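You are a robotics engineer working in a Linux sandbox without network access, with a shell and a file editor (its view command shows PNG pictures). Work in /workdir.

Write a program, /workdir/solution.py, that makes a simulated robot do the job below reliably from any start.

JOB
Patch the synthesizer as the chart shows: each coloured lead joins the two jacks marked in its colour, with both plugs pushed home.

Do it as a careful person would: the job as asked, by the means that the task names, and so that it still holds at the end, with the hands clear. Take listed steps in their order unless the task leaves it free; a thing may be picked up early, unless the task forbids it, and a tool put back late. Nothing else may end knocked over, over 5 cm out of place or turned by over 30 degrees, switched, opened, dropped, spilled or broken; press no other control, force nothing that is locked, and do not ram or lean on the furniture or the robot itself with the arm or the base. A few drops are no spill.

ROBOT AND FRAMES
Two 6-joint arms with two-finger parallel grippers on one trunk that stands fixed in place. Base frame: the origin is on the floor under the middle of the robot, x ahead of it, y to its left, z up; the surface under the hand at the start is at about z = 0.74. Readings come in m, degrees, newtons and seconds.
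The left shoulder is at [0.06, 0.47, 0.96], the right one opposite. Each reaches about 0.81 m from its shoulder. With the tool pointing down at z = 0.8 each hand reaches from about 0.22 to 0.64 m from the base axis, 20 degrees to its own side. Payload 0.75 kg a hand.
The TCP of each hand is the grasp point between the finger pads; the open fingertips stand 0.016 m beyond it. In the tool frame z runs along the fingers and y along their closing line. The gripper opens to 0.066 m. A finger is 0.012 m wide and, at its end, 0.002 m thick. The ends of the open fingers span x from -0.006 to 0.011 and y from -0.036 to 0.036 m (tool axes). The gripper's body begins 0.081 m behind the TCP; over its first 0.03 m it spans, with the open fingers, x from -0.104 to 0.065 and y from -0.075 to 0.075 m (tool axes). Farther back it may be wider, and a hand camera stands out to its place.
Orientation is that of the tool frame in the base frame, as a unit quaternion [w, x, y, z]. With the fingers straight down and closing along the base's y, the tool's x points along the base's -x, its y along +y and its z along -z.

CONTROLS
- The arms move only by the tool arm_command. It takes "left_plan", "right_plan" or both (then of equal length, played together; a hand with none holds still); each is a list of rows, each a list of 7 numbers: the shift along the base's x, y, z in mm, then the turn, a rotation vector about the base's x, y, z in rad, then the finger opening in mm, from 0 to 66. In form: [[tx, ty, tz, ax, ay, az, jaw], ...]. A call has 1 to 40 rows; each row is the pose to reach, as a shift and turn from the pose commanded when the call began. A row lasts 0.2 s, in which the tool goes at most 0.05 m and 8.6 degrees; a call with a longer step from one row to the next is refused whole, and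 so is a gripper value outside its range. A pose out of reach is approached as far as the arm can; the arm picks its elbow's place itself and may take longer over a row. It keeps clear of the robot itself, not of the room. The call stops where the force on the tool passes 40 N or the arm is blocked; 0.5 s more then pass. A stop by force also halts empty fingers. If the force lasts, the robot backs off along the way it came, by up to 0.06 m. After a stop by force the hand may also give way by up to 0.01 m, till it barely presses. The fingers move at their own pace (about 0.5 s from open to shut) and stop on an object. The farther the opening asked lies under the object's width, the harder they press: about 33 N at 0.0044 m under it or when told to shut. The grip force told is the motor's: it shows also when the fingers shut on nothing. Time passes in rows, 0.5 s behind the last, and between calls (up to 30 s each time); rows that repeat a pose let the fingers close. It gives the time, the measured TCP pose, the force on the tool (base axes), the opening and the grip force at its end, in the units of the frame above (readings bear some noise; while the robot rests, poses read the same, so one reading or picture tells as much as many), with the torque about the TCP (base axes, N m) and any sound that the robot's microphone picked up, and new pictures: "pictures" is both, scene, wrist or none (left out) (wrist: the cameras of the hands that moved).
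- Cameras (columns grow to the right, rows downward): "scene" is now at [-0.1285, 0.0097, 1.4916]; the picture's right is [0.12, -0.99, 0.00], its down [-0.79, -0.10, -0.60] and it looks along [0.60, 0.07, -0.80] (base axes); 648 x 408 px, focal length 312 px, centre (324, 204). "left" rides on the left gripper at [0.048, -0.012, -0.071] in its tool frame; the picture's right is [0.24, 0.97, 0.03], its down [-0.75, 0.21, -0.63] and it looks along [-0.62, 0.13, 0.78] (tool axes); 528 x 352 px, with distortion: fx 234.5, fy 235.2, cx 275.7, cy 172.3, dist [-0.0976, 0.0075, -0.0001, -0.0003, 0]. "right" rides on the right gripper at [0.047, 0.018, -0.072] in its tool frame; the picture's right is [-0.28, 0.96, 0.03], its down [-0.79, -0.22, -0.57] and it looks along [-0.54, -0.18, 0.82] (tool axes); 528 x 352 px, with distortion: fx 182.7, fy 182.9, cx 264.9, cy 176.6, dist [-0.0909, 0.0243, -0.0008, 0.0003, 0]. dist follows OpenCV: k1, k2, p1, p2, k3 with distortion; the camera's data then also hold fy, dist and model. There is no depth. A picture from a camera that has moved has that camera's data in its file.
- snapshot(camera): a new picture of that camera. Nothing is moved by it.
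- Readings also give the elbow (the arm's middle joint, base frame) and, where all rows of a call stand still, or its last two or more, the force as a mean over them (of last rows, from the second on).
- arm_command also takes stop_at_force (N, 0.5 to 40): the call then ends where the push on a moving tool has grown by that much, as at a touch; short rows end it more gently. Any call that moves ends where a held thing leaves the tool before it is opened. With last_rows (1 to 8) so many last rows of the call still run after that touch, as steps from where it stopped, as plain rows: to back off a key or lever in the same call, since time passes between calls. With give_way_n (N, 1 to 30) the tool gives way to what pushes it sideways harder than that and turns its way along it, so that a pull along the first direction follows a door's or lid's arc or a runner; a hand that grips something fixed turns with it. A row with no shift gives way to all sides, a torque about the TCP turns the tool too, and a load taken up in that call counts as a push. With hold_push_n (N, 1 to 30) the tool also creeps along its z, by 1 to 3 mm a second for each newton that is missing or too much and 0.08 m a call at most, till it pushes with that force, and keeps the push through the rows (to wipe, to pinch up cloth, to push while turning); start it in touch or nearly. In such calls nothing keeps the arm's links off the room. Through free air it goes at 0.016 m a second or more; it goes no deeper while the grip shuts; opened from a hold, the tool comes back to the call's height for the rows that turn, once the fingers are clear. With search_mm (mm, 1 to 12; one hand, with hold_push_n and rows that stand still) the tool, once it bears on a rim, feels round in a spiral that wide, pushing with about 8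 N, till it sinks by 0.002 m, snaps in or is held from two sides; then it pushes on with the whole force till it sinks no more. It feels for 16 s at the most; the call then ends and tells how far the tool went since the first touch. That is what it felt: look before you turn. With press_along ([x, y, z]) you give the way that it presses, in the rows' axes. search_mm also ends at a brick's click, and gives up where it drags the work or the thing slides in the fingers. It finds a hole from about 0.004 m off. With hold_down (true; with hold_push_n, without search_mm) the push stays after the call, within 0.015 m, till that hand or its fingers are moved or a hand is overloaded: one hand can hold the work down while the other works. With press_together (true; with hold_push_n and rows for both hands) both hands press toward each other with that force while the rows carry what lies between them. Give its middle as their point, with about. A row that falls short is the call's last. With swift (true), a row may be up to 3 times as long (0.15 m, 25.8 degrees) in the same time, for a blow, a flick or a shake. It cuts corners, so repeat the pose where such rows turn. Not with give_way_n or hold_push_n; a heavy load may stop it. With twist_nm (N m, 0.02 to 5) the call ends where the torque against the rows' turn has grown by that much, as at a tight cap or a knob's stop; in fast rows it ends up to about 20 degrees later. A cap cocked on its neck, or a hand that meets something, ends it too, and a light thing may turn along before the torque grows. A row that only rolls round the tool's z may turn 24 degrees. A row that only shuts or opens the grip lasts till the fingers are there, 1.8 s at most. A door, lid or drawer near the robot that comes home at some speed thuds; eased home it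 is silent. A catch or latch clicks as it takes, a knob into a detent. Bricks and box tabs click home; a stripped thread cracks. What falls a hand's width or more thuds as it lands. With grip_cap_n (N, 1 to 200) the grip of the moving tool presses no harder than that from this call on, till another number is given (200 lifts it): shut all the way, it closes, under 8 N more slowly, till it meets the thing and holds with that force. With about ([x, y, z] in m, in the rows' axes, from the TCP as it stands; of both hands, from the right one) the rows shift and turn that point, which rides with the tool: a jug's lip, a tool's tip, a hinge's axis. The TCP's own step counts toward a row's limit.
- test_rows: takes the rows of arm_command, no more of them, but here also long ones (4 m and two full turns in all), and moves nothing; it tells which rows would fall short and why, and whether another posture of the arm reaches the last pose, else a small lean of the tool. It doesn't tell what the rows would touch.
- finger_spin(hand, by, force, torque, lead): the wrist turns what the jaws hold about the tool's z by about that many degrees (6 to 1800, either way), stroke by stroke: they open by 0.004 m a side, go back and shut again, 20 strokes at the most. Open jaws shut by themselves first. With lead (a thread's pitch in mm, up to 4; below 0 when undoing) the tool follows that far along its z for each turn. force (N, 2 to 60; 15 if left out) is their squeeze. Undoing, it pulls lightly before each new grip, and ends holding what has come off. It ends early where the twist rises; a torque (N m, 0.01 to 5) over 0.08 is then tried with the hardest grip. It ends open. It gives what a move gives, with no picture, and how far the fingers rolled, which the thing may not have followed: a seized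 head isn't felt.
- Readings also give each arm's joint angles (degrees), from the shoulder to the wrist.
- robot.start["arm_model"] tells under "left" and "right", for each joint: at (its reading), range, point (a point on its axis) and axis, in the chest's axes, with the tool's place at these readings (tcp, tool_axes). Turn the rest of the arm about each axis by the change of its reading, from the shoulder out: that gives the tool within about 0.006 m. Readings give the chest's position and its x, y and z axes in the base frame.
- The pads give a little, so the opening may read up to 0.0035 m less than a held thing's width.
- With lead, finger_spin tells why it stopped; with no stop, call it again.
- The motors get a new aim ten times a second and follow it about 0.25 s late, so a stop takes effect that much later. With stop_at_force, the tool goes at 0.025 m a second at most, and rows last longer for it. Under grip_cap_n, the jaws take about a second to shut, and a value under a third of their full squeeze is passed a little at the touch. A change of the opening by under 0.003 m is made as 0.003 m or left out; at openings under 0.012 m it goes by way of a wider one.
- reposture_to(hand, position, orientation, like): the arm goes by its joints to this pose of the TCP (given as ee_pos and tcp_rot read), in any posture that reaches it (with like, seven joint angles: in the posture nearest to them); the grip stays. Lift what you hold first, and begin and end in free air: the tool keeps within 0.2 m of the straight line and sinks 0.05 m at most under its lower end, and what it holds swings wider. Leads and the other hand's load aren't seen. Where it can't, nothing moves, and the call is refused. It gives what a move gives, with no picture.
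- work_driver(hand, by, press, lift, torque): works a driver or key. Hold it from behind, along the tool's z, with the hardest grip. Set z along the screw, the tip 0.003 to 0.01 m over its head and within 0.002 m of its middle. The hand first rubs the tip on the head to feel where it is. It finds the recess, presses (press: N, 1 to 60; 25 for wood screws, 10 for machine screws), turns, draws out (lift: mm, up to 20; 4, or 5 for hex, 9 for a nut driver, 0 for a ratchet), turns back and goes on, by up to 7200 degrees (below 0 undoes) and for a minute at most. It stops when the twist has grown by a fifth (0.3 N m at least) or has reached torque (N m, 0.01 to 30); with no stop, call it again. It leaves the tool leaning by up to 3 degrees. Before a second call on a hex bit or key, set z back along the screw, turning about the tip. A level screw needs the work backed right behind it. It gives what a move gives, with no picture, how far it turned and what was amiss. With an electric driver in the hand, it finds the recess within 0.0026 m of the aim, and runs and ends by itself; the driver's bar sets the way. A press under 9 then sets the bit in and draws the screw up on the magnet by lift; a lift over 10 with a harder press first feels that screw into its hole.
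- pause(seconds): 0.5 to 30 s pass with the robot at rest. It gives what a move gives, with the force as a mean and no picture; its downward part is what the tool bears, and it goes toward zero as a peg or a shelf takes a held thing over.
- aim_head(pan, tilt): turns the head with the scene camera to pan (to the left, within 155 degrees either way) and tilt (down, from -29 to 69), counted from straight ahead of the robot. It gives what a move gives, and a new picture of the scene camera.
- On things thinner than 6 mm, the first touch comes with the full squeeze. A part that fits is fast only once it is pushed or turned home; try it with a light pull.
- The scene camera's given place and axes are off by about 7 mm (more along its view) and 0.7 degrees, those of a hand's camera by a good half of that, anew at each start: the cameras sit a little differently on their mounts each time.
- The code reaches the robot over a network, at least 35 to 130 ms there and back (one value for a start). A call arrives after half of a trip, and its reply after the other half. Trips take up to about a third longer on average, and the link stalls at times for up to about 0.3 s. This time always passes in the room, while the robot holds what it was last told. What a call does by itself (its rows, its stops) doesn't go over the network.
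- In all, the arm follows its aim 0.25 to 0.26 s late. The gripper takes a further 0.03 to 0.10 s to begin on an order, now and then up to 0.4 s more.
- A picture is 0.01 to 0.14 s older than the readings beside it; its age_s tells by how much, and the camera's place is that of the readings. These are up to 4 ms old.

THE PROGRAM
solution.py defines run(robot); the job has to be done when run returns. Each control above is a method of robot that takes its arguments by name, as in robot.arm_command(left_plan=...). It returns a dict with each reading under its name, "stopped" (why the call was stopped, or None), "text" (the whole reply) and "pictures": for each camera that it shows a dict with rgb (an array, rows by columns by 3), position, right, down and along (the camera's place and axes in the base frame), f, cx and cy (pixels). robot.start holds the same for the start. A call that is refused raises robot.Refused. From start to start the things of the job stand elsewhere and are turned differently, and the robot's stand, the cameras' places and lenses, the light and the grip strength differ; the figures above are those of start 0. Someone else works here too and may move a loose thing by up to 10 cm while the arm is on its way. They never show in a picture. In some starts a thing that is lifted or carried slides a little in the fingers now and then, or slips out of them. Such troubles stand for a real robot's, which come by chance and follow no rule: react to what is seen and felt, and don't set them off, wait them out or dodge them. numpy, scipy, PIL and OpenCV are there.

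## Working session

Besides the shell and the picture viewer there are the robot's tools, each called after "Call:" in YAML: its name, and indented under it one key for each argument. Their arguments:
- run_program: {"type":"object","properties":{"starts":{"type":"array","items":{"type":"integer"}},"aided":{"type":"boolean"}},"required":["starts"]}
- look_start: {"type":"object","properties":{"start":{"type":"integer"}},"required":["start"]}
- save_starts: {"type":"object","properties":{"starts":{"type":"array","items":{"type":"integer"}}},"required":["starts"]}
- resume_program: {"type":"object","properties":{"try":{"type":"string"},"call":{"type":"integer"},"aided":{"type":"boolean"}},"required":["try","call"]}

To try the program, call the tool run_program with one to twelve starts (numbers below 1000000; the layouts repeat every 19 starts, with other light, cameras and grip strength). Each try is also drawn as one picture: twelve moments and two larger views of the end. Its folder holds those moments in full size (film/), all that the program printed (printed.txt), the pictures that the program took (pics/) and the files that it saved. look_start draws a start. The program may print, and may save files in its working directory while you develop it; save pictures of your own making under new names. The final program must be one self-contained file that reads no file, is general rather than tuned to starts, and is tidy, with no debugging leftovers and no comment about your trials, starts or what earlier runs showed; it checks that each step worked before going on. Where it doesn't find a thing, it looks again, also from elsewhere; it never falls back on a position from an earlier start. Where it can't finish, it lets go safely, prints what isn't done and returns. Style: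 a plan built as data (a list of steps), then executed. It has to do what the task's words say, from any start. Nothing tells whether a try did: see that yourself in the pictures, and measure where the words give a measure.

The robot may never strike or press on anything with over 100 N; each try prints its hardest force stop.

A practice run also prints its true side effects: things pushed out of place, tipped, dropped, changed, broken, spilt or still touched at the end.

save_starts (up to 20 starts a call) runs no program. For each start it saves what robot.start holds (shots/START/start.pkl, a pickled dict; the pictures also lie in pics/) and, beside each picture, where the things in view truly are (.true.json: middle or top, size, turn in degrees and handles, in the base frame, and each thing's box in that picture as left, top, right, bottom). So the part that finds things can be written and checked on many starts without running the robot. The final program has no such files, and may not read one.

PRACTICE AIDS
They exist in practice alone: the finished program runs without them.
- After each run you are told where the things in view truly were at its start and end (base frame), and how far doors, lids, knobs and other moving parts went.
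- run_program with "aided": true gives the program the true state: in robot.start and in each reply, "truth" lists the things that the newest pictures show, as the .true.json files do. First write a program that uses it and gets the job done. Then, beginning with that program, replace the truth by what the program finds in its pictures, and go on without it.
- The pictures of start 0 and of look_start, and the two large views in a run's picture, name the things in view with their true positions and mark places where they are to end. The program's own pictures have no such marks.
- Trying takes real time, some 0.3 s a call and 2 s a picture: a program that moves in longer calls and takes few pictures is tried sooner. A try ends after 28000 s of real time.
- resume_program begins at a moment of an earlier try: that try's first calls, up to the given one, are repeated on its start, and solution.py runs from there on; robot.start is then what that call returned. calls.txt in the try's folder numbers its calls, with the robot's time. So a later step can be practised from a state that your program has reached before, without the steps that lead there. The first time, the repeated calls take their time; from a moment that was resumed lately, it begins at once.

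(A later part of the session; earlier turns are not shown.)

```bash
cd /workdir && cat src/panel.py src/colour.py src/plug.py
```

```text
# The synthesizer's own frame: origin amid the jacks on the panel's face, x toward the knobs, y to the left.
# Its measures are nominal; the size factor of this one is found with its place.
COLUMNS, ROWS = 8, 3
JACKS = np.array([[(1 - row) * 0.044, (3.5 - column) * 0.040, 0.0]
                  for row in range(ROWS) for column in range(COLUMNS)])
KNOBS = JACKS[:COLUMNS] + [0.042, 0.0, 0.0]
RING_INNER, RING_OUTER = 0.0036, 0.0082
CASE_FRONT, CASE_BACK, CASE_SIDE, CASE_HEIGHT = -0.070, 0.123, 0.178, 0.058
ROUGH_TABLE = 0.745


def grey(rgb):
    return cv2.cvtColor(rgb, cv2.COLOR_RGB2GRAY).astype(np.float32)


def sheet(xs, ys, z=0.0):
    x, y = np.meshgrid(xs, ys, indexing="ij")
    return np.stack([x, y, np.full_like(x, z)], -1)


def ring_shade(radius, soft):
    return (np.clip((radius - RING_INNER) / soft + 0.5, 0, 1) * np.clip((RING_OUTER - radius) / soft + 0.5, 0, 1))


def panel_shade(points):
    """How bright the synthesizer and the table round it look from above, at points of its frame."""
    x, y = points[..., 0], points[..., 1]
    out = np.where((x > CASE_FRONT - 0.035) & (x < CASE_BACK) & (np.abs(y) < CASE_SIDE), 0.0, 0.7)
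    for jack in JACKS:
        out += 0.9 * ring_shade(np.hypot(x - jack[0], y - jack[1]), 0.002)
        out += 0.5 * ((np.abs(x - jack[0] - 0.016) < 0.004) & (np.abs(y - jack[1]) < 0.013))
    for knob in KNOBS:
        out += np.hypot((x - knob[0] - 0.01) / 1.5, y - knob[1]) < 0.009
    return out.astype(np.float32)


def find_panel(view):
    """Rough pose and size factor of the panel in a picture from the head, and how well it matched."""
    step = 0.003
    xs, ys = np.arange(0.15, 0.95, step), np.arange(-0.5, 0.6, step)
    height = ROUGH_TABLE + CASE_HEIGHT
    top = sample(grey(view.rgb), view.project(sheet(xs, ys, height)))

    def detail(image):
        return cv2.GaussianBlur(image, (0, 0), 1.0) - 0.7 * cv2.GaussianBlur(image, (0, 0), 5.0)

    top = detail(top)
    fine = np.arange(-0.32, 0.32, 0.0015)
    drawing = cv2.GaussianBlur(panel_shade(sheet(fine, fine)), (0, 0), 1.0)
    patch = sheet(np.arange(-40, 46) * step, np.arange(-68, 69) * step)

    def match(yaw, size):
        local = (patch @ about_z(yaw) / size - fine[0]) / 0.0015
        score = cv2.matchTemplate(top, detail(sample(drawing, local[..., 1::-1])), cv2.TM_CCOEFF_NORMED)
        i, j = np.unravel_index(np.argmax(score), score.shape)
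        return score[i, j], yaw, size, xs[i + 40], ys[j + 68]

    best = max(match(yaw, size) for yaw in np.radians(np.arange(-39, 40, 3)) for size in (0.92, 0.97, 1.02, 1.07, 1.12))
    best = max(match(best[1] + a, best[2] + b) for a in (-0.018, 0, 0.018) for b in (-0.017, 0, 0.017))
    return pose(about_z(best[1]), [best[3], best[4], height]), best[2], best[0]


def vertex(a, b, c):
    """Where between three evenly spaced values their peak lies, from -1 to 1."""
    return np.clip(0.5 * (a - c) / np.minimum(a - 2 * b + c, -1e-6), -1, 1)


def ring_candidates(view, panel, size, reach, least):
    """Pixels of the things that look like jack rings, were the panel where it is thought to be."""
    step = 0.001
    xs = np.arange(-0.056 - reach, 0.056 + reach, step)
    ys = np.arange(-0.152 - reach, 0.152 + reach, step)
    points = apply(panel, sheet(xs, ys) * size)
    top = sample(view.rgb.min(axis=2).astype(np.float32), view.project(points), 30)
    near = np.arange(-11, 12) * step
    ring = ring_shade(np.linalg.norm(sheet(near, near), axis=-1), 0.002).astype(np.float32)
    ring -= ring.mean()
    ring /= np.linalg.norm(ring)
    spread = cv2.blur(top * top, ring.shape) - cv2.blur(top, ring.shape) ** 2
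    score = cv2.filter2D(top, -1, ring) / np.sqrt((np.maximum(spread, 0) + 20) * ring.size)
    peaks = (score >= cv2.dilate(score, np.ones((9, 9)))) & (score > least)
    i, j = np.nonzero(peaks[1:-1, 1:-1])
    i, j = i + 1, j + 1
    di, dj = vertex(score[i - 1, j], score[i, j], score[i + 1, j]), vertex(score[i, j - 1], score[i, j], score[i, j + 1])
    found = apply(panel, np.column_stack([xs[i] + di * step, ys[j] + dj * step, 0 * di]) * size)
    return view.project(found), score[i, j]


def nudged(place, change):
    return pose(turn(change[:3]) @ place[:3, :3], place[:3, 3] + change[3:6])


def fit_camera(view, points, pixels, doubt, noise=0.5):
    """The camera pose that shows the points at the pixels, held to the view's own pose by `doubt` (rad, m)."""
    weight = np.repeat(1.0 / np.asarray(doubt), 3)
    seen = view.rays(pixels) @ view.place[:3, :3]
    change, gain = np.zeros(6), view.f[0] / noise
    for _ in range(5):
        place = nudged(view.place, change)
        rays, arms = seen @ place[:3, :3].T, points - place[:3, 3]
        length = np.linalg.norm(arms, axis=1)
        arms = arms / length[:, None]
        by_turn = np.cross(np.eye(3)[None], rays[:, None]).transpose(0, 2, 1)
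        by_shift = (np.eye(3) - arms[:, :, None] * arms[:, None, :]) / length[:, None, None]
        slope = np.concatenate([by_turn, by_shift], axis=2).reshape(-1, 6) * gain
        firmness = slope.T @ slope + np.diag(weight ** 2)
        change = change - np.linalg.solve(firmness, slope.T @ (rays - arms).ravel() * gain + weight ** 2 * change)
    return view.at(nudged(view.place, change)), float(np.sum((change * weight) ** 2)), np.linalg.inv(firmness)


def pair_rings(view, jacks, pixels, limit):
    """Which jack each ring is: (jack numbers, ring numbers) of those less than `limit` apart on the panel."""
    gaps = np.linalg.norm(jacks[:, None] - view.on_plane(pixels, jacks[0])[None], axis=2)
    which = np.nonzero(gaps.min(axis=1) < limit)[0]
    return which, gaps.argmin(axis=1)[which]


def sight_panel(view, panel, size, doubt):
    """Set a view right by the jack rings it shows: (view, jack numbers, their pixels), or None."""
    jacks = apply(panel, JACKS * size)
    distance = np.linalg.norm(jacks - view.eye, axis=1)
    reach = min(0.07, 3 * np.hypot(doubt[1], doubt[0] * distance.mean()))
    pixels, scores = ring_candidates(view, panel, size, reach, 0.55)
    if len(pixels) < 2:
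        return None
    spots = view.on_plane(pixels, jacks[0])
    best = None
    for seed in np.argsort(-scores + np.linalg.norm(spots - view.eye, axis=1))[:5]:
        for jack in np.nonzero(np.linalg.norm(jacks - spots[seed], axis=1) < reach)[0]:
            which, rings = np.array([jack]), np.array([seed])
            for radius, limit in ((0.07, 0.012), (0.13, 0.008), (0.5, 0.005), (0.5, 0.0025)):
                trial, strain, _ = fit_camera(view, jacks[which], pixels[rings], doubt, 1.0)
                which, rings = pair_rings(trial, jacks, pixels, limit)
                near = np.linalg.norm(jacks[which] - jacks[jack], axis=1) < radius
                which, rings = which[near], rings[near]
            merit = 8 * np.sum(scores[rings] - 0.4) - 0.5 * strain
            if len(which) >= 2 and (best is None or merit > best[0]):
                best = merit, trial
    if best is None:
        return None
    trial = best[1]
    pixels, _ = ring_candidates(trial, panel, size, 0.005, 0.68)
    if len(pixels) < 2:
        return None
    which, rings = pair_rings(trial, jacks, pixels, 0.004)
    while len(which) >= 2:
        trial = fit_camera(view, jacks[which], pixels[rings], doubt)[0]
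        misses = np.linalg.norm(trial.project(jacks[which]) - pixels[rings], axis=1)
        if misses.max() < 1.0:
            return trial, which, pixels[rings]
        which, rings = np.delete(which, misses.argmax()), np.delete(rings, misses.argmax())
    return None


# Lead colours as places in the chroma plane (toward red, toward yellow-green) of a white-balanced picture.
PALETTE = {"red": (0.66, 0.04), "orange": (0.60, 0.26), "yellow": (0.45, 0.50), "green": (-0.22, 0.42),
           "teal": (-0.53, -0.01), "blue": (-0.40, -0.38), "purple": (0.0, -0.41), "pink": (0.31, -0.12),
           "white": (0.0, 0.0)}


def chroma(rgb):
    rgb = np.asarray(rgb, np.float32)
    plane = np.array([[1.0, 0.0], [-0.5, 0.866], [-0.5, -0.866]], np.float32)
    return rgb @ plane / np.hypot(rgb.max(axis=-1, keepdims=True), 25)


class Tint:
    """How one camera renders white and the table."""

    def __init__(self):
        self.whites, self.tables = [], []
        self.gain, self.table = np.ones(3, np.float32), np.array([0.22, 0.2])

    def learn(self, view, panel, size):
        def colours(points):
            points = apply(panel, points.reshape(-1, 3) * size)
            pixels = view.project(points)
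            values = sample(view.rgb, pixels[view.inside(pixels) & (view.depth(points) > 0)]).astype(np.float32)
            return values[np.argsort(values.sum(axis=1))]

        face = colours(sheet(np.arange(-0.055, 0.068, 0.0015), np.arange(-0.15, 0.15, 0.0015)))
        self.whites.append(unit(face[int(0.85 * len(face)):int(0.98 * len(face))].mean(axis=0)))
        white = np.median(self.whites, axis=0)
        self.gain = (white.mean() / white).astype(np.float32)
        beside = np.r_[-0.34:-0.2:0.01, 0.2:0.34:0.01]
        table = colours(sheet(np.arange(-0.14, 0.1, 0.01), beside, -CASE_HEIGHT))
        table = table[(table.max(axis=1) > 90) & (table.max(axis=1) < 250)]
        if len(table) > 60:
            self.tables.append(np.median(table, axis=0))
            self.table = np.median(chroma(np.array(self.tables) * self.gain), axis=0)

    def likeness(self, rgb, colour):
        """From 0 to 1: how much each pixel looks like this lead and not like another, the table or grey."""
        rgb = rgb * self.gain
        shades = np.array(list(PALETTE.values()) + [self.table, self.table * 1.2], np.float32)
        votes = np.exp((chroma(rgb) @ shades.T - 0.5 * np.sum(shades ** 2, axis=1)) / 0.011)
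        share = votes[..., list(PALETTE).index(colour)] / votes.sum(axis=-1)
        return share * np.clip(rgb.max(axis=-1) / 50 - 1, 0, 1) if colour == "white" else share


# A plug's frame has its origin in the body's front face and z toward the tip; nominal measures.
PIN_LENGTH, PIN_RADIUS, BODY_LENGTH, BODY_RADIUS, TAIL_LENGTH = 0.028, 0.003, 0.0255, 0.00665, 0.0365
CABLE_RADIUS, CABLE_LENGTH = 0.0021, 0.33
SIDE, FRONT, REAR = 0, 1, -1


def contour_marks():
    """Places on a plug's outline: (along the axis, radius, kind, sine of the angle round it, is coloured)."""
    marks = [(s, BODY_RADIUS, SIDE, 1, 1) for s in np.linspace(0.002 - BODY_LENGTH, -0.002, 8)]
    marks += [(-BODY_LENGTH - s, 0.00425 - 0.13 * s, SIDE, 1, 1) for s in (0.005, 0.007, 0.009)]
    marks += [(0, BODY_RADIUS, FRONT, sine, 1) for sine in (0.1, 0.3, 0.55, 0.7, 0.82)]
    marks += [(-BODY_LENGTH, BODY_RADIUS, REAR, sine, 1) for sine in (0.76, 0.84)]
    marks += [(s, PIN_RADIUS, SIDE, 1, 0) for s in np.linspace(0.009, PIN_LENGTH - 0.003, 6)]
    marks += [(PIN_LENGTH, 0.0018, FRONT, sine, 0) for sine in (0.15, 0.45)]
    return np.vstack([marks, np.array(marks) * [1, 1, 1, -1, 1]])


MARKS = contour_marks()
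COLOURED = MARKS[:, 4] > 0


def outline(eye, points, axes, size, marks):
    """For plugs seen from `eye`: the marks' places and their outward directions across the line of sight."""
    along, radius, kind, sine = marks[:, 0] * size, marks[:, 1] * size, marks[:, 2], marks[:, 3]
    to_eye = eye - points
    height = np.sum(to_eye * axes, axis=1, keepdims=True)
    near = to_eye - height * axes
    distance = np.maximum(np.linalg.norm(near, axis=1, keepdims=True), 0.01)
    near = near / distance
    cosine = np.where(kind == SIDE, radius / distance, np.sqrt(1 - sine ** 2) * kind * np.sign(along - height))
    sine = np.sign(sine) * np.sqrt(1 - cosine ** 2)
    near, across, axes = near[:, None], np.cross(axes, near)[:, None], axes[:, None]
    radial = cosine[..., None] * near + sine[..., None] * across
    places = points[:, None] + along[:, None] * axes + radius[:, None] * radial
    sight = places - eye
    rim = unit(np.sum(sight * radial, -1, keepdims=True) * axes - np.sum(sight * axes, -1, keepdims=True) * radial)
    rim *= np.sign(np.sum(rim * axes, -1, keepdims=True)) * kind[:, None]
    return places, np.where((kind == SIDE)[:, None], radial, rim)


def varied(plug, changes):
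    """Places and axes of a plug after (tilt to x, tilt to y, shift x, y, z) in its own frame."""
    tilt = np.linalg.norm(changes[:, :2], axis=1, keepdims=True)
    return apply(plug, changes[:, 2:]), np.hstack([changes[:, :2] * np.sinc(tilt / np.pi), np.cos(tilt)]) @ plug[:3, :3].T


def varied_pose(plug, change):
    points, axes = varied(plug, change[None])
    return pose(frame(axes[0], plug[:3, 0]), points[0])


class Shot:
    """A view made ready for finding the plugs of one colour."""

    def __init__(self, view, tint, colour, size):
        self.view, self.size, self.colour = view, size, colour
        self.image = cv2.GaussianBlur(view.rgb.astype(np.float32), (0, 0), 0.7)
        self.like = tint.likeness(self.image, colour)
        self.layers = np.dstack([np.sqrt(self.image + 10), self.like])

    def scores(self, points, axes):
        """From 0 to 1: how much of each plug's outline is an edge with the lead's colour on its inner side."""
        places, outward = outline(self.view.eye, points, axes, self.size, MARKS[COLOURED][::2])
        step = np.maximum(0.0016, 1.2 * np.linalg.norm(points - self.view.eye, axis=1) / self.view.f[0])[:, None, None]
        inner, outer = (sample(self.layers, self.view.project(places + way * step * outward)) for way in (-1, 1))
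        contrast = np.sum((inner[..., :3] - outer[..., :3]) ** 2, axis=-1)
        contrast = contrast / (contrast + 0.7)
        if self.colour != "white":
            contrast = 0.25 * contrast + 0.75 * (1 - outer[..., 3])
        stations = np.array([-0.033, -0.028, -0.02, -0.012, -0.005, 0.012, 0.018, 0.024]) * self.size
        core = sample(self.like, self.view.project(points[:, None] + stations[:, None] * axes[:, None]))
        bare_pin = 1 - 0.3 * core[:, 5:].mean(axis=1) * (self.colour != "white")
        return (0.75 * np.mean(inner[..., 3] * contrast, axis=1) + 0.25) * core[:, :5].mean(axis=1) * bare_pin

    def edges(self, plug, reach):
        """Edges near the outline: places, outward directions, how far out each lies, a pixel's size there, trust."""
        places, outward = (a[0] for a in outline(self.view.eye, plug[None, :3, 3], plug[None, :3, 2], self.size, MARKS))
        pixels = self.view.project(places)
        normals = self.view.project(places + 0.001 * outward) - pixels
        scale = 0.001 / (np.linalg.norm(normals, axis=1) + 1e-6)
        offsets = np.arange(-14, 15) * 0.5
        lines = sample(np.dstack([self.image, self.like]), pixels[:, None] + offsets[:, None] * unit(normals)[:, None])
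        slope = np.linalg.norm(lines[:, 5:-3, :3] - lines[:, 3:-5, :3], axis=-1)
        inner, outer = lines[:, :-8, 3], lines[:, 8:, 3] * (0.3 if self.colour == "white" else 0.9)
        fitting = np.where(COLOURED[:, None], inner * (1 - outer), 0.5)
        peaks = (slope > np.roll(slope, 1, axis=1)) & (slope >= np.roll(slope, -1, axis=1))
        merit = peaks * fitting * slope ** 2 / (slope ** 2 + 100) * np.exp(-0.5 * (offsets[4:-4] / reach) ** 2)
        rows, best = np.arange(len(MARKS)), 1 + np.argmax(merit[:, 1:-1], axis=1)
        found = offsets[4 + best] + 0.5 * vertex(slope[rows, best - 1], slope[rows, best], slope[rows, best + 1])
        seen = self.view.inside(pixels, 5) & (self.view.depth(places) > 0.02)
        return places, outward, found * scale, scale, merit[rows, best] * seen


def search_plug(shots, guess, spread, count=1200):
    """The change to a guessed plug pose that best matches the shots; `spread` is the guess's doubt."""
    dice = np.random.default_rng(0)
    changes = dice.normal(size=(count, 5)) * spread * 1.3
    step = np.minimum(spread, [0.15, 0.15, 0.004, 0.004, 0.004])
    for shrink in (1.0, 0.6, 0.35, 0.2, 0.0):
        merit = np.mean([shot.scores(*varied(guess, changes)) for shot in shots], axis=0)
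        best = changes[np.argsort(0.008 * np.sum((changes / spread) ** 2, axis=1) - merit)[:20]]
        changes = np.vstack([best, np.repeat(best, 14, axis=0) + dice.normal(size=(280, 5)) * step * shrink])
    return best[0]


def refine_plug(shots, guess, spread, change, slack=0.001):
    """Fit the outline to the edges. All shots but the first may be out of place by `slack`."""
    doubt = np.r_[spread, np.tile([0.25, slack, slack, slack], len(shots))]
    doubt[6:9] = 1e-6
    values = np.r_[change, np.zeros(4 * len(shots))]
    for reach in (3.0, 3.0, 2.0, 2.0, 1.3, 1.0, 1.0):
        plug = varied_pose(guess, values[:5])
        axis = plug[:3, 2]
        spins = np.cross(axis, varied(guess, values[:5] + 1e-4 * np.eye(5)[:2])[1]) / 1e-4
        firmness, pull = np.diag(doubt ** -2.0), -values / doubt ** 2
        for first, shot in zip(range(5, len(values), 4), shots):
            shifted = pose(plug[:3, :3], plug[:3, 3] + values[first + 1:first + 4])
            places, outward, miss, scale, trust = shot.edges(shifted, reach)
            slope = np.zeros((len(MARKS), len(values)))
            slope[:, :2], slope[:, 2:5] = np.cross(places - shifted[:3, 3], outward) @ spins.T, outward @ guess[:3, :3]
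            slope[:, first], slope[:, first + 1:first + 4] = scale * COLOURED, outward
            miss = miss - values[first] * slope[:, first]
            weight = trust * (COLOURED | (reach < 1.5)) / (0.4 * scale) ** 2 / (1 + (miss / scale / (0.5 * reach)) ** 2)
            firmness, pull = firmness + slope.T * weight @ slope, pull + slope.T * weight @ miss
        values = values + np.linalg.solve(firmness, pull)
    return varied_pose(guess, values[:5])


def find_plug(shots, guess, spread, slack=0.001):
    """The pose of the plug near a guess, and how well each shot shows it."""
    spread = np.asarray(spread, float)
    plug = refine_plug(shots, guess, spread, search_plug(shots, guess, spread), slack)
    return plug, [float(shot.scores(plug[None, :3, 3], plug[None, :3, 2])[0]) for shot in shots]
```

```bash
cd /workdir && cat src/arm.py src/calib.py
```

```text
STIFFNESS = np.array([45.0, 215.0, 220.0, 55.0, 88.0, 15.0])     # N m per rad that a joint lags its aim
STICTION = np.radians([0.31, 0.53, 0.39, 0.09, 0.07, 0.27])       # lag at which a joint begins to move
SAG = np.array([0.0, 0.64, 0.62, 0.73, 0.78, 0.0])               # share of the arm's weight that makes it sag
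LEAST_BEND = np.radians(13)                                      # keeps the wrist off its singular posture
WIDE = 66.0


class Trouble(Exception):
    """A step did not work."""


def read_pose(reply, hand):
    return pose(Rotation.from_quat(np.roll(reply[hand + "_tcp_rot"], -1)).as_matrix(), reply[hand + "_ee_pos"])


class Arm:
    """One arm: where it truly is, and the aims that bring its soft, sticky joints to a place."""

    def __init__(self, hand, start):
        self.hand, self.side = hand, 1 if hand == "left" else -1
        self.kin = Kinematics(start["arm_model"][hand], pose(np.array(start["chest axes"]).T, start["chest position"]))
        self.offset = np.zeros(6)
        self.lag_error = np.zeros((2, 6))
        self.way = np.zeros(6)
        self.jaw = WIDE
        self.picture = start["pictures"][hand]
        self.update(start)
        self.told_mount = self.mount = inverse(self.kin.forward(self.reading)) @ View(self.picture).told
        self.guess_aim()

    def update(self, reply):
        joints = self.kin.read(reply[self.hand + "_joint angles"])
        tool = self.kin.forward(joints)
        axes, pivots = self.kin.axes(joints)
        slope = np.cross(axes, tool[:3, 3] - pivots).T
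        self.reading = joints + np.linalg.pinv(slope, 0.05) @ (reply[self.hand + "_ee_pos"] - tool[:3, 3])
        self.force = np.array(reply[self.hand + "_force"])
        self.opening = reply[self.hand + "_opening"]
        self.picture = (reply.get("pictures") or {}).get(self.hand, self.picture)

    def guess_aim(self):
        self.aim, self.aim_known = self.kin.forward(self.reading + self.lag(self.q, np.zeros(6))), False

    @property
    def q(self):
        return self.reading + self.offset

    @property
    def tool(self):
        return self.kin.forward(self.q)

    @property
    def view(self):
        return View(self.picture, self.tool @ self.mount)

    def lag(self, q, way):
        """How far the aim has to lie beyond q for joints that arrive there going this way (-1, 0, 1)."""
        learnt = (self.lag_error[0] * (1 - way) + self.lag_error[1] * (1 + way)) / 2
        return -SAG * self.kin.weight(q) / STIFFNESS + way * STICTION + learnt

    def posture(self, tool, near=None):
        """Joint angles for a tool pose, or None."""
        usable = [q for q in self.kin.solve(tool, 0.15) if q[4] > LEAST_BEND and q[2] > 0.5]
        return usable[0] if usable else None

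    def straight(self, tool, start=None):
        """Joint angles along the straight line to a tool pose."""
        path = [self.q if start is None else start]
        first = self.kin.forward(path[0])
        shift, spin = tool[:3, 3] - first[:3, 3], rotvec(tool[:3, :3] @ first[:3, :3].T)
        count = 1 + int(max(np.linalg.norm(shift) / 0.015, np.linalg.norm(spin) / 0.1))
        for s in np.arange(1, count + 1) / count:
            q = self.posture(nudged(first, np.r_[spin, shift] * s))
            if q is None or np.abs(q - path[-1]).max() > 1.0:
                raise Trouble("the %s arm cannot go straight there" % self.hand)
            path.append(q)
        return path[1:]

    def rows(self, path, jaws, loads):
        """Rows of arm_command for joint angles, finger openings and added joint torques, and the aim they end at."""
        rows, last, aim = [], self.q, self.aim
        for q, jaw, load in zip(path, jaws, loads):
            moving = np.abs(q - last) > 0.0012
            self.way = np.where(moving, np.sign(q - last), self.way if rows else 0.0)
            last = np.where(moving, q, last)
            aim = self.kin.forward(q - self.offset + self.lag(q, self.way) + load / STIFFNESS)
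            change = np.r_[(aim[:3, 3] - self.aim[:3, 3]) * 1000, rotvec(aim[:3, :3] @ self.aim[:3, :3].T), jaw]
            rows.append([float(value) for value in change])
        return rows, aim

    def learn_lag(self, goal, before):
        """After a free move, take up what the joints that moved fell short by."""
        short = goal - self.q
        for joint in np.nonzero((self.way != 0) & (np.abs(short) < 0.025))[0]:
            self.lag_error[int(self.way[joint] > 0), joint] += 0.08 * short[joint]
        self.lag_error = np.clip(self.lag_error, -0.015, 0.015)


class Rig:
    """Both arms and the head."""

    def __init__(self, robot):
        self.robot = robot
        self.arms = {hand: Arm(hand, robot.start) for hand in HANDS}
        self.scene = robot.start["pictures"]["scene"]
        self.reply = robot.start

    def call(self, control, **arguments):
        self.reply = getattr(self.robot, control)(**arguments)
        for arm in self.arms.values():
            arm.update(self.reply)
        self.scene = (self.reply.get("pictures") or {}).get("scene", self.scene)
        return self.reply

    def other(self, arm):
        return self.arms["left" if arm.hand == "right" else "right"]

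    def look(self, arm):
        arm.picture = self.robot.snapshot(camera=arm.hand)["pictures"][arm.hand]
        return arm.view

    def fix_aim(self, arm):
        """In free air: give the arm an aim in absolute terms, so that it is known exactly."""
        if not arm.aim_known:
            self.call("reposture_to", hand=arm.hand, position=arm.aim[:3, 3].tolist(),
                      orientation=np.roll(Rotation.from_matrix(arm.aim[:3, :3]).as_quat(), 1).tolist(),
                      like=list(self.reply[arm.hand + "_joint angles"]))
            arm.aim_known = True

    def play(self, paths, jaws=None, loads=None, free=True):
        """Send one joint set a row to each of the given arms."""
        count = max(len(path) for path in paths.values())
        before = {arm: arm.q for arm in paths}
        for first in range(0, count, 40):
            part, plans, aims = slice(first, first + 40), {}, {}
            for arm, path in paths.items():
                jaw = np.broadcast_to((jaws or {}).get(arm, arm.jaw), count)
                load = np.broadcast_to((loads or {}).get(arm, 0.0), (count, 6))
                plans[arm.hand + "_plan"], aims[arm] = arm.rows(path[part], jaw[part], load[part])
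                arm.jaw = float(jaw[part][-1])
            stopped = self.call("arm_command", **plans)["stopped"]
            for arm in paths:
                arm.aim = aims[arm]
                if stopped:
                    arm.guess_aim()
            if stopped:
                raise Trouble("a move was stopped: %s" % stopped)
        for arm, path in paths.items():
            if free and arm.aim_known:
                arm.learn_lag(path[-1], before[arm])

    def move(self, paths, speed=0.2, jaws=None, free=True):
        """Take arms along joint waypoints together, easing in and out; `speed` is the tool's top speed in m/s."""
        clocks, dense = {}, {}
        for arm, path in paths.items():
            corners = [arm.q] + list(path)
            dense[arm] = np.vstack([corners[:1]] + [np.linspace(a, b, 2 + int(np.abs(b - a).max() / 0.1))[1:]
                                                    for a, b in zip(corners, corners[1:])])
            tools = np.array([arm.kin.forward(q) for q in dense[arm]])
            steps = np.diff(tools, axis=0)
            spin = min(0.6, 0.15 + 4 * speed)
            clocks[arm] = np.r_[0, np.cumsum(1e-6 + np.max([
                np.linalg.norm(steps[:, :3, 3], axis=1) / speed,
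                np.linalg.norm(steps[:, :3, :3], axis=(1, 2)) / np.sqrt(2) / spin,
                np.abs(np.diff(dense[arm], axis=0)).max(axis=1) / (1.3 * spin)], axis=0))]
        count = int(np.ceil(max(clock[-1] for clock in clocks.values()) / 0.2)) + 2
        pace = np.minimum(1, np.minimum(np.arange(1, count + 1) / 2, np.arange(count, 0, -1) / 3 - 0.2))
        share = np.cumsum(pace) / pace.sum()
        self.play({arm: np.column_stack([np.interp(share * clock[-1], clock, column) for column in dense[arm].T])
                   for arm, clock in clocks.items()}, jaws, free=free)

    def go(self, arm, tool, speed=0.2, jaw=None, free=True):
        self.move({arm: arm.straight(tool)}, speed, None if jaw is None else {arm: jaw}, free)

    def grip(self, arm, jaw, rows=1):
        arm.jaw = float(jaw)
        self.call("arm_command", **{arm.hand + "_plan": [[0.0] * 6 + [arm.jaw]] * rows})


class Survey:
    """The panel's place and size, with the errors of the joints and the cameras, from sightings of the jacks."""
    SPREAD = np.r_[0.05, 0.02, 0.02, 0.02, 0.05,
                   np.tile(np.r_[0.02, 0.007, 0.01, 0.04, 0.04, 0.04, [0.006] * 3, 0.003, 0.003, 0.008], 2),
                   [0.01] * 3, 0.006, 0.006, 0.015]
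    PART = {"left": slice(5, 17), "right": slice(17, 29), "scene": slice(29, 35)}
    NOISE = np.diag(np.repeat([0.0016, 0.0006], 3) ** 2)

    def __init__(self, rig, panel, size):
        self.rig, self.rough = rig, (panel, size)
        self.panel, self.size = panel, size
        self.values, self.sightings = np.zeros(len(self.SPREAD)), []

    @property
    def table(self):
        return self.panel[2, 3] - CASE_HEIGHT * self.size

    @property
    def jacks(self):
        return apply(self.panel, JACKS * self.size)

    @property
    def scene(self):
        view, error = View(self.rig.scene), self.values[self.PART["scene"]]
        return view.at(view.told @ pose(turn(error[:3]), error[3:]))

    def add(self, arm, doubt):
        """Keep what the newest picture of a hand, or of the head if arm is None, shows of the jacks."""
        seen = sight_panel(arm.view if arm else self.scene, self.panel, self.size, doubt)
        if seen is None or len(seen[1]) < 7:
            return False
        view, _, spread = fit_camera(seen[0], self.jacks[seen[1]], seen[2], (0.3, 0.3), 0.15)
        weight = np.linalg.inv(np.linalg.cholesky(spread + (self.NOISE if arm else 0)))
        place = inverse(self.panel) @ view.place
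        place[:3, 3] /= self.size
        self.sightings.append((arm, arm.reading if arm else view.told, place, weight))
        return True

    def placed(self, values):
        return nudged(self.rough[0], np.r_[0, 0, values[:4]]), self.rough[1] * (1 + values[4])

    def misfits(self, values):
        panel, size = self.placed(values)
        out = []
        for arm, reading, place, weight in self.sightings:
            error = values[self.PART[arm.hand if arm else "scene"]]
            model = arm.kin.forward(reading + error[:6]) @ arm.told_mount if arm else reading
            model = model @ pose(turn(error[-6:-3]), error[-3:])
            seen = panel @ pose(place[:3, :3], place[:3, 3] * size)
            out.append(weight @ np.r_[cv2.Rodrigues(seen[:3, :3] @ model[:3, :3].T)[0][:, 0], seen[:3, 3] - model[:3, 3]])
        return np.array(out)

    def solve(self):
        for tolerance in (100, 15, 6, 6):
            misfit = self.misfits(self.values)
            sizes = np.linalg.norm(misfit, axis=1, keepdims=True)
            trust = 1 / (1 + (sizes / tolerance) ** 2)
            slope = np.array([((self.misfits(self.values + step) - misfit) * trust).ravel() / 0.02
                              for step in np.diag(self.SPREAD) * 0.02]).T
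            self.values = self.values - self.SPREAD * np.linalg.solve(
                slope.T @ slope + np.eye(len(self.values)), slope.T @ (misfit * trust).ravel() + self.values / self.SPREAD)
        self.panel, self.size = self.placed(self.values)
        for hand, arm in self.rig.arms.items():
            error = self.values[self.PART[hand]]
            arm.offset, arm.mount = error[:6], arm.told_mount @ pose(turn(error[6:9]), error[9:])
        return np.linalg.norm(self.misfits(self.values), axis=1)


def parked(arm):
    return arm.posture(pose(leaning(0.15 * arm.side, 0.5), [0.40, 0.55 * arm.side, 1.15]))


# Tool poses for viewing the panel: ahead of, beside and above its middle, heading inward and tilt (degrees).
SURVEY_POSES = [(-0.09, 0.20, 0.17, 60, 15), (-0.10, 0.10, 0.12, 30, 10), (-0.12, 0.10, 0.11, -25, 25),
                (-0.06, 0.07, 0.13, -10, 55), (-0.05, 0.00, 0.12, 15, 45), (-0.04, 0.10, 0.11, 45, 20),
                (-0.02, 0.15, 0.13, 85, 45), (0.00, 0.20, 0.12, 110, 15), (-0.06, 0.17, 0.14, 75, -20),
                (-0.10, 0.12, 0.16, 0, -25), (-0.15, 0.22, 0.10, 45, 10)]


def survey_room(rig):
    """Find the panel from the head, then measure it and each arm's errors with the hand cameras."""
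    for arm in rig.arms.values():
        rig.fix_aim(arm)
    rig.move({arm: [parked(arm)] for arm in rig.arms.values()})
    for pan, tilt in ((5, 48), (20, 55), (-10, 42)):
        rig.call("aim_head", pan=pan, tilt=tilt)
        panel, size, score = find_panel(View(rig.scene))
        survey = Survey(rig, panel, size)
        if score > 0.5 and survey.add(None, (0.02, 0.01)):
            break
    else:
        raise Trouble("the synthesizer was not found")
    for arm in rig.arms.values():
        yaw, count = rotvec(panel[:3, :3])[2], 0
        for x, y, z, inward, tilt in SURVEY_POSES:
            axes = leaning(yaw - arm.side * np.radians(inward), np.radians(tilt))
            spot = apply(panel, [x, y * arm.side, z])
            spot[0] = max(spot[0], 0.29)
            home = unit((arm.kin.shoulder - spot) * [1, 1, 0])
            usable = [q for q in (arm.posture(pose(axes, spot + home * back)) for back in (0, 0.03, 0.06, 0.09)) if q is not None]
            if usable:
                rig.move({arm: usable[:1]})
                rig.grip(arm, WIDE)
                rig.look(arm)
                count += survey.add(arm, np.array([0.06, 0.014]) / np.sqrt(1 + 2 * count))
                survey.solve()
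        if count < 6:
            raise Trouble("the %s camera does not see the jacks" % arm.hand)
        rig.move({arm: [parked(arm)]})
    return survey
```

```bash
cd /workdir && cat build.py exp/harness.py dev.py km.py o.sh; ls exp runs | head -120
```

```text
import sys,base64,os
# build.py exp [try call]
mods=open('/workdir/src/ORDER').read().split()
s=''.join(open(f'/workdir/src/{m}.py').read() for m in mods)
s+=open('/workdir/exp/harness.py').read()+open(f'/workdir/exp/{sys.argv[1]}.py').read()
if len(sys.argv)>2:
    s+=f"\nRESUME_CALL={sys.argv[3]}\nSTATE={base64.b64encode(open(f'/workdir/runs/{sys.argv[2]}/state_{sys.argv[3]}.bin','rb').read())!r}\n"
else: s+="\nRESUME_CALL=0\nSTATE=None\n"
open('/workdir/solution.py','w').write(s)
compile(s,'solution.py','exec')


# ---------------------------------------------------------------- development harness
import pickle, builtins, traceback, base64, zlib, io
np.set_printoptions(precision=4, suppress=True, linewidth=200)
rad = np.radians
_out = open("out.txt", "w")
def print(*a, **k): builtins.print(*a, **k, file=_out, flush=True)
class _Pickler(pickle.Pickler):
    def persistent_id(self, o):
        if isinstance(o, Proxy): return "robot"
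        if isinstance(o, type) and globals().get(o.__name__) is o and o.__module__ == Proxy.__module__: return o.__name__
class _Unpickler(pickle.Unpickler):
    def persistent_load(self, p): return PROXY if p == "robot" else globals()[p]
def _dumps(o):
    b = io.BytesIO(); _Pickler(b).dump(o); return zlib.compress(b.getvalue(), 1)
def checkpoint(state, tag=""):
    open("state_%d.bin" % PROXY.n, "wb").write(_dumps(state)); print("CHECKPOINT", PROXY.n, tag)
def keep(name, o):
    open("keep_%d_%s.bin" % (PROXY.n, name), "wb").write(_dumps(o))
def note(*a):
    print("[%d t=%.0f]" % (PROXY.n, PROXY.t), *a)
class Proxy:
    def __init__(self, robot):
        self.r = robot; self.start = robot.start; self.Refused = robot.Refused; self.log = []; self.n = RESUME_CALL; self.t = 0; self.rig = None
    def __getattr__(self, name):
        f = getattr(self.r, name)
        def g(**kw):
            self.n += 1
            r = f(**kw)
            self.t = r.get("time", self.t)
            e = dict(r); e["pictures"] = {c: {**p, "rgb": zlib.crc32(np.ascontiguousarray(p["rgb"]).tobytes())} for c, p in (r.get("pictures") or {}).items()}
            self.log.append((self.n, name, kw, e))
            extra = [l for l in r.get("text", "").split("\n") if any(w in l for w in ("sound", "heard", "short", "stopp", "click", "thud"))]
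            if extra: note("   >>", extra)
            return r
        return g
def run(robot):
    global PROXY
    PROXY = Proxy(robot)
    try:
        main(PROXY, _Unpickler(io.BytesIO(zlib.decompress(base64.b64decode(STATE)))).load() if STATE else None)
    except Exception:
        print("\n".join(l for l in traceback.format_exc().split("\n")[3:] if l.strip(" ~^"))); builtins.print("EXC")
    finally:
        pickle.dump(PROXY.log, open("log.pkl", "wb"))
def show(arm, goal=None, tag=""):
    t = arm.tool
    e = "" if goal is None else "err %s %s" % (((t - goal)[:3, 3] * 1000).round(1), np.degrees(rotvec(t[:3, :3] @ goal[:3, :3].T)).round(1))
    note(tag, arm.hand, t[:3, 3], e, "q", np.degrees(arm.q).round(), "F", arm.force, "open", arm.opening)
def grasp_on(plug,s,h,phi,depth=.009):
    a=plug[:3,2];h=unit(h-np.dot(h,a)*a)
    ax=frame(a*np.cos(phi)+h*np.sin(phi),a*np.sin(phi)-h*np.cos(phi))
    return pose(ax,plug[:3,3]+a*s-ax@[.002,0,depth])
def moved(T,d): return pose(T[:3,:3],T[:3,3]+d)
def pshow(tag,p,arm,sc=None):
    h=inverse(arm.tool)@p
    note(tag,np.round(sc,2) if sc else '',p[:3,3],p[:3,2],'in',arm.hand,(h[:3,3]*1e3).round(1),np.degrees([np.arctan2(h[0,2],h[2,2]),h[1,2]]).round(1))
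import pickle,glob,os,sys
def load(*names):
    src=''.join(open(f'/workdir/src/{n}.py').read() for n in names)
    open('/tmp/_all.py','w').write(src)
    exec(compile(src,'/tmp/_all.py','exec'),sys._getframe(1).f_globals)
import numpy as np,cv2
from scipy.spatial.transform import Rotation
np.set_printoptions(precision=4,suppress=True,linewidth=200)
def toolof(r,h):
    w=list(r[h+'_tcp_rot']);T=np.eye(4);T[:3,:3]=Rotation.from_quat(w[1:]+w[:1]).as_matrix();T[:3,3]=r[h+'_ee_pos'];return T
def rundir(n): return glob.glob(f'/workdir/runs/{int(n):03d}_*')[0]
def log(n): return pickle.load(open(rundir(n)+'/log.pkl','rb'))
def save(name,rgb): cv2.imwrite('/workdir/v/'+name+'.png',np.ascontiguousarray(rgb[...,::-1]) if rgb.ndim==3 else rgb)
def logof(name): return pickle.load(open('/workdir/runs/'+name+'/log.pkl','rb'))
import zlib,io
def loadall():
    src=''.join(open(f'/workdir/src/{n}.py').read() for n in open('/workdir/src/ORDER').read().split())
    p=f'/tmp/_all{os.getpid()%4}.py';open(p,'w').write(src)
    exec(compile(src,p,'exec'),sys._getframe(1).f_globals)
def kept(path):
    g=sys.modules['__main__'].__dict__
    class U(pickle.Unpickler):
        def persistent_load(self,p): return None if p=='robot' else g[p]
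    if not path.startswith('/'): path='/workdir/runs/'+path
    return U(io.BytesIO(zlib.decompress(open(path,'rb').read()))).load()
rad=np.radians
def drawplug(view,plug,size,px=300,label='',span=.05):
    g=sys.modules['__main__'].__dict__
    P,_=g['outline'](view.eye,plug[None,:3,3],plug[None,:3,2],size,g['MARKS']);p=view.project(P[0])
    c=view.project(plug[:3,3]-.004*plug[:3,2]);half=max(np.abs(p-c).max()*1.35,20)
    k=px/2/half;sg=-1 if view.rgb.shape[0]==352 else 1
    M=np.array([[sg*k,0,px/2-sg*k*c[0]],[0,sg*k,px/2-sg*k*c[1]]])
    im=cv2.warpAffine(view.rgb,M,(px,px),flags=cv2.INTER_CUBIC)
    for q in p@M[:,:2].T+M[:,2]: cv2.circle(im,tuple(int(round(x*16)) for x in q),16,(0,255,255),-1,cv2.LINE_AA,4)
    cv2.putText(im,label,(3,12),0,.4,(255,255,0),1)
    return im
def grid(ims,cols,name='a'):
    ims=list(ims)
    while len(ims)%cols: ims.append(ims[0]*0)
    save(name,np.vstack([np.hstack(ims[i:i+cols]) for i in range(0,len(ims),cols)]))
from dev import *; loadall()
# km.py run cols scale pattern...   montage of kept views, turned upright when they look level
run,cols,s=sys.argv[1],int(sys.argv[2]),float(sys.argv[3])
d=rundir(run) if run.isdigit() else '/workdir/runs/'+run
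fs=[f for p in sys.argv[4:] for f in sorted(glob.glob(d+f'/keep_{p}.bin'),key=lambda f:int(f.split('keep_')[1].split('_')[0]))]
ims=[]
for f in fs:
    v=kept(f);im=v.rgb
    if im.shape[0]!=352: im=im[20:372,60:588]
    else: im=im[::-1,::-1]
    im=cv2.resize(im,None,fx=s,fy=s,interpolation=cv2.INTER_CUBIC if s>1 else cv2.INTER_AREA)
    cv2.putText(im,f.split('keep_')[1][:-4],(5,15),0,0.5,(255,255,0),1);ims.append(im)
while len(ims)%cols: ims.append(ims[0]*0)
save('a',np.vstack([np.hstack(ims[i:i+cols]) for i in range(0,len(ims),cols)]))
#!/bin/bash
d=$(ls -d /workdir/runs/${1:-}* | tail -1); echo $d; sed 's/  */ /g;s/\[ /[/g;s/ \]/]/g' $d/out.txt
exp:
base.py
e1.py
e10.py
e11.py
e12.py
e13.py
e2.py
e3.py
e4.py
e5.py
e6.py
e7.py
e8.py
e9.py
harness.py

runs:
002_start1
003_start0
004_start0
004_start3
004_start6
004_start8
005_start0
006_start0
007_start0
008_start0
008_start11
008_start14
008_start15
008_start16
008_start2
008_start23
008_start3
008_start37
008_start5
008_start6
008_start8
009_start0
010_start0
011_start0
012_start0
012_start2
012_start3
013_start0
014_start0
015_start0
016_start0
017_start0
018_start0
```

```bash
cd /workdir && for e in e9 e10 e11 e12 e13; do echo "#### $e"; cat exp/$e.py; done
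```

```text
#### e9
def main(robot,state):
    rig=Rig(robot);A=list(rig.arms.values());rng=np.random.default_rng(1);D=[]
    for a in A: rig.fix_aim(a);a.learn_lag=lambda *x:None
    def rec(kind,goal,before):
        for a in A:
            s=min(a.kin.solve(a.aim,-9),key=lambda q:np.abs(q-a.q).sum())
            D.append(dict(hand=a.hand,kind=kind,goal=goal[a],before=before[a],q=a.q,aim=s,way=a.way.copy(),force=a.force,moment=rig.reply[a.hand+'_moment'],kin=a.kin))
    rig.move({a:[parked(a)] for a in A})
    for i in range(22):
        goal={}
        for a in A:
            q=None
            while q is None or abs(q[3])>2.1 or abs(q[5])>2.6:
                q=a.posture(pose(leaning(-a.side*rng.uniform(-.6,2.0),rng.uniform(-.5,1.4)),[rng.uniform(.3,.52),a.side*rng.uniform(.12,.45),rng.uniform(.95,1.12)]))
            goal[a]=q
        b={a:a.q for a in A};rig.move({a:[goal[a]] for a in A});rec(0,goal,b)
        rig.call("pause",seconds=1);rec(1,goal,b)
        for k,amp in ((2,.03),(3,.006),(3,.006)):
            b={a:a.q for a in A};goal={a:a.q+rng.normal(size=6)*amp for a in A}
            rig.move({a:[goal[a]] for a in A},.05);rec(k,goal,b)
    keep('D',D)
#### e10
def main(robot,state):
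    rig,sv,tint,held,heldR,C=state
    L,R=rig.arms["left"],rig.arms["right"]
    for a in (L,R): a.lag_error*=0
    def shot(a,tag):
        v=rig.look(a);keep(tag+a.hand[0],v);return Shot(v,tint[a],'yellow',sv.size)
    J=sv.jacks[10]
    def over(h,az=-12): return pose(leaning(rad(az),0),J+UP*(h+PIN_LENGTH*sv.size))@inverse(held)
    def meas(tag):
        s=shot(L,tag);seen=sight_panel(s.view,sv.panel,sv.size,(.005,.002))
        C=seen[0].place@inverse(s.view.place);s.view=seen[0]
        p,sc=find_plug([s],C@L.tool@held,[.02,.02,.002,.002,.002],.0003);pshow('in',inverse(C)@p,L,sc)
        aq=min(L.kin.solve(L.aim,-9),key=lambda q:np.abs(q-L.q).sum());lag=aq-L.reading-L.lag(L.q,0)
        tau=L.kin.torques(L.reading,L.kin.forward(L.reading)[:3,3],L.force)+L.kin.axes(L.reading)[0]@rig.reply['left_moment']
        note('tip',((apply(p,[0,0,PIN_LENGTH*sv.size])-J)*1e3).round(1),'C',((apply(C,J)-J)*1e3).round(1),'F',L.force,'lag',np.degrees(lag).round(1),'tau',tau.round(2))
        return C
    for h in (.015,.004):
        rig.go(L,inverse(C)@over(h),.04);C=meas('a')
    for h in (-.002,-.008,-.016,-.024,-.030):
        rig.go(L,inverse(C)@over(h),.02,free=False);meas('b')
    q=L.posture(inverse(C)@over(-.029))
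    for F in (8,16):
        tau=L.kin.torques(q,J,-UP*F)
        rig.play({L:[q]*4},loads={L:np.outer(np.linspace(F-6,F,4)/F,tau)},free=False);meas('c')
    checkpoint((rig,sv,tint,held,heldR,C))
#### e11
def main(robot,state):
    rig,sv,tint,held,heldR,C=state
    L,R=rig.arms["left"],rig.arms["right"]
    for a in (L,R): a.lag_error*=0
    def shot(a,tag):
        v=rig.look(a);keep(tag+a.hand[0],v);return Shot(v,tint[a],'yellow',sv.size)
    J=sv.jacks[10]
    def over(h,az=-12): return pose(leaning(rad(az),0),J+UP*(h+PIN_LENGTH*sv.size))@inverse(held)
    def meas(tag):
        s=shot(L,tag);seen=sight_panel(s.view,sv.panel,sv.size,(.005,.002))
        C=seen[0].place@inverse(s.view.place);s.view=seen[0]
        p,sc=find_plug([s],C@L.tool@held,[.02,.02,.002,.002,.002],.0003);pshow('in',inverse(C)@p,L,sc)
        aq=min(L.kin.solve(L.aim,-9),key=lambda q:np.abs(q-L.q).sum());lag=aq-L.reading-L.lag(L.q,0)
        tau=L.kin.torques(L.reading,L.kin.forward(L.reading)[:3,3],L.force)+L.kin.axes(L.reading)[0]@rig.reply['left_moment']
        note('tip',((apply(p,[0,0,PIN_LENGTH*sv.size])-J)*1e3).round(1),'C',((apply(C,J)-J)*1e3).round(1),'F',L.force,'lag',np.degrees(lag).round(1),'tau',tau.round(2))
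        return C
    for h,F in ((-.036,16),(-.036,21)):
        q=L.posture(inverse(C)@over(h))
        tau=L.kin.torques(q,J,-UP*F)
        rig.play({L:[q]*4},loads={L:np.outer(np.linspace(F-2,F,4)/F,tau)},free=False);meas('c')
    q=L.posture(inverse(C)@over(-.032))
    rig.play({L:[q]*3},loads={L:np.outer([.6,.3,0],tau)},free=False);meas('d')
    rig.grip(L,30);meas('e')
    rig.go(L,moved(L.tool,UP*.03-heading(rad(-12))*.05));rig.fix_aim(L)
    az=heading(rad(85));phiR=rad(70)
    p=pose(frame(-UP,heading(0)),[.40,.07,.93])
    rig.move({L:[L.posture(pose(leaning(rad(-40),rad(25)),[.36,.17,1.0]))]})
    rig.move({R:[R.posture(grasp_on(p,.021,az,phiR,.011))]},.12)
    az=heading(rad(-30))
    for d in (.05,.02,0,0):
        G=grasp_on(p,-.018,az,rad(25));G=moved(G,-az*d)
        rig.go(L,G,.06);show(L,G)
        p,sc=find_plug([shot(L,'h')],p,[.04,.04,.005,.005,.005]);pshow('near',p,L,sc)
    rig.grip(L,0);show(L);show(R);shot(L,'i');shot(R,'i')
    rig.grip(R,40);rig.go(R,moved(R.tool,-heading(rad(85))*.03),.06)
    sl,sr=shot(L,'j'),shot(R,'j')
    for ss in ([sl],[sl,sr]):
        p,sc=find_plug(ss,p,[.07,.07,.005,.005,.005]);pshow('held',p,L,sc)
    checkpoint((rig,sv,tint,inverse(L.tool)@p))
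#### e12
def main(robot,state):
    rig,sv,tint,held=state;C=np.eye(4)
    L,R=rig.arms["left"],rig.arms["right"]
    for a in (L,R): a.lag_error*=0
    def shot(a,tag):
        v=rig.look(a);keep(tag+a.hand[0],v);return Shot(v,tint[a],'yellow',sv.size)
    J=sv.jacks[1]
    def over(h,az=-35): return pose(leaning(rad(az),0),J+UP*(h+PIN_LENGTH*sv.size))@inverse(pose(frame(held[:3,2],np.array([1.,0,0])),held[:3,3]))
    def meas(tag):
        s=shot(L,tag);seen=sight_panel(s.view,sv.panel,sv.size,(.005,.002))
        C=seen[0].place@inverse(s.view.place);s.view=seen[0]
        r=shot(R,tag);r.view=sight_panel(r.view,sv.panel,sv.size,(.005,.002))[0]
        p,sc=find_plug([s,r],C@L.tool@held,[.04,.04,.003,.003,.003],.00003);pshow('in',inverse(C)@p,L,sc)
        aq=min(L.kin.solve(L.aim,-9),key=lambda q:np.abs(q-L.q).sum());lag=aq-L.reading-L.lag(L.q,0)
        tau=L.kin.torques(L.reading,L.kin.forward(L.reading)[:3,3],L.force)+L.kin.axes(L.reading)[0]@rig.reply['left_moment']
        note('tip',((apply(p,[0,0,PIN_LENGTH*sv.size])-J)*1e3).round(1),'C',((apply(C,J)-J)*1e3).round(1),'F',L.force,'lag',np.degrees(lag).round(1),'tau',tau.round(2))
        return C,inverse(C@L.tool)@p
    L.guess_aim();rig.fix_aim(L)
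    rig.move({L:[L.posture(over(.12))]},.12)
    rig.move({L:[L.posture(over(.03))],R:[R.posture(pose(leaning(rad(60),rad(55)),J-heading(rad(60))*.10+UP*.06))]},.12,{R:66})
    for h in (.015,.008,.004):
        rig.go(L,inverse(C)@over(h),.04);C,held=meas('a')
    for h in (-.002,-.008,-.014,-.020,-.028):
        rig.go(L,inverse(C)@over(h),.02,free=False);meas('b')
    q=L.posture(inverse(C)@over(-.030))
    for F in (5,10,15,20,25,30,15,.1):
        tau=L.kin.torques(q,J,-UP*F)
        rig.play({L:[q]*3},loads={L:np.outer(np.linspace(F-3,F,3)/F,tau)},free=False);meas('c')
    rig.grip(L,30);meas('e')
    checkpoint((rig,sv,tint,held,C))
#### e13
def main(robot,state):
    rig,sv,tint,held,C=state
    L,R=rig.arms["left"],rig.arms["right"];J=sv.jacks[1]
    p=pose(leaning(rad(-35),0),J+UP*.004+[-.0015,0,0])
    G=grasp_on(p,-.019,heading(rad(-35)),rad(23))
    rig.go(L,G,.03,free=False);rig.grip(L,0);note(L.opening);G=L.tool;held=inverse(G)@p
    def st(): 
        d=((L.tool@held)[:3,3]-J)*1e3;return "%.1f,%.1f,%.1f F%.0f,%.0f,%.0f"%(*d,*L.force)
    last=[0]
    def push(h,F,dx=0,dy=0,w=0):
        T=moved(G,[dx,dy,h-.004]);qs=[L.posture(pose(turn([w*np.cos(a),w*np.sin(a),0]),J)@moved(T,-J)) for a in np.arange(8 if w else 0)]+[L.posture(T)]*(2+int(abs(F-last[0])/5))
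        rig.play({L:qs},loads={L:np.outer(np.linspace(last[0],F,len(qs)+1)[1:],L.kin.torques(qs[-1],J,-UP))},free=False);last[0]=F;return st()
    note('push',[push(0.002,F) for F in (20,26,30,34,38)]);keep('a',rig.look(L));keep('a',rig.look(R))
    for dx,dy in ((0,0),(-.002,0),(.002,0),(0,.002)):
        push(.004,0)
        note('pull',[push(.006,-F) for F in (8,14,20,24,28)],push(.026,0))
        push(.024,0,dx,dy)
        note('push',dx,dy,[push(.014,F,dx,dy) for F in (0,5,10,15,20)],[push(.002,F,dx,dy) for F in (18,22,26,30,34)])
    keep('b',rig.look(L));keep('b',rig.look(R))
```

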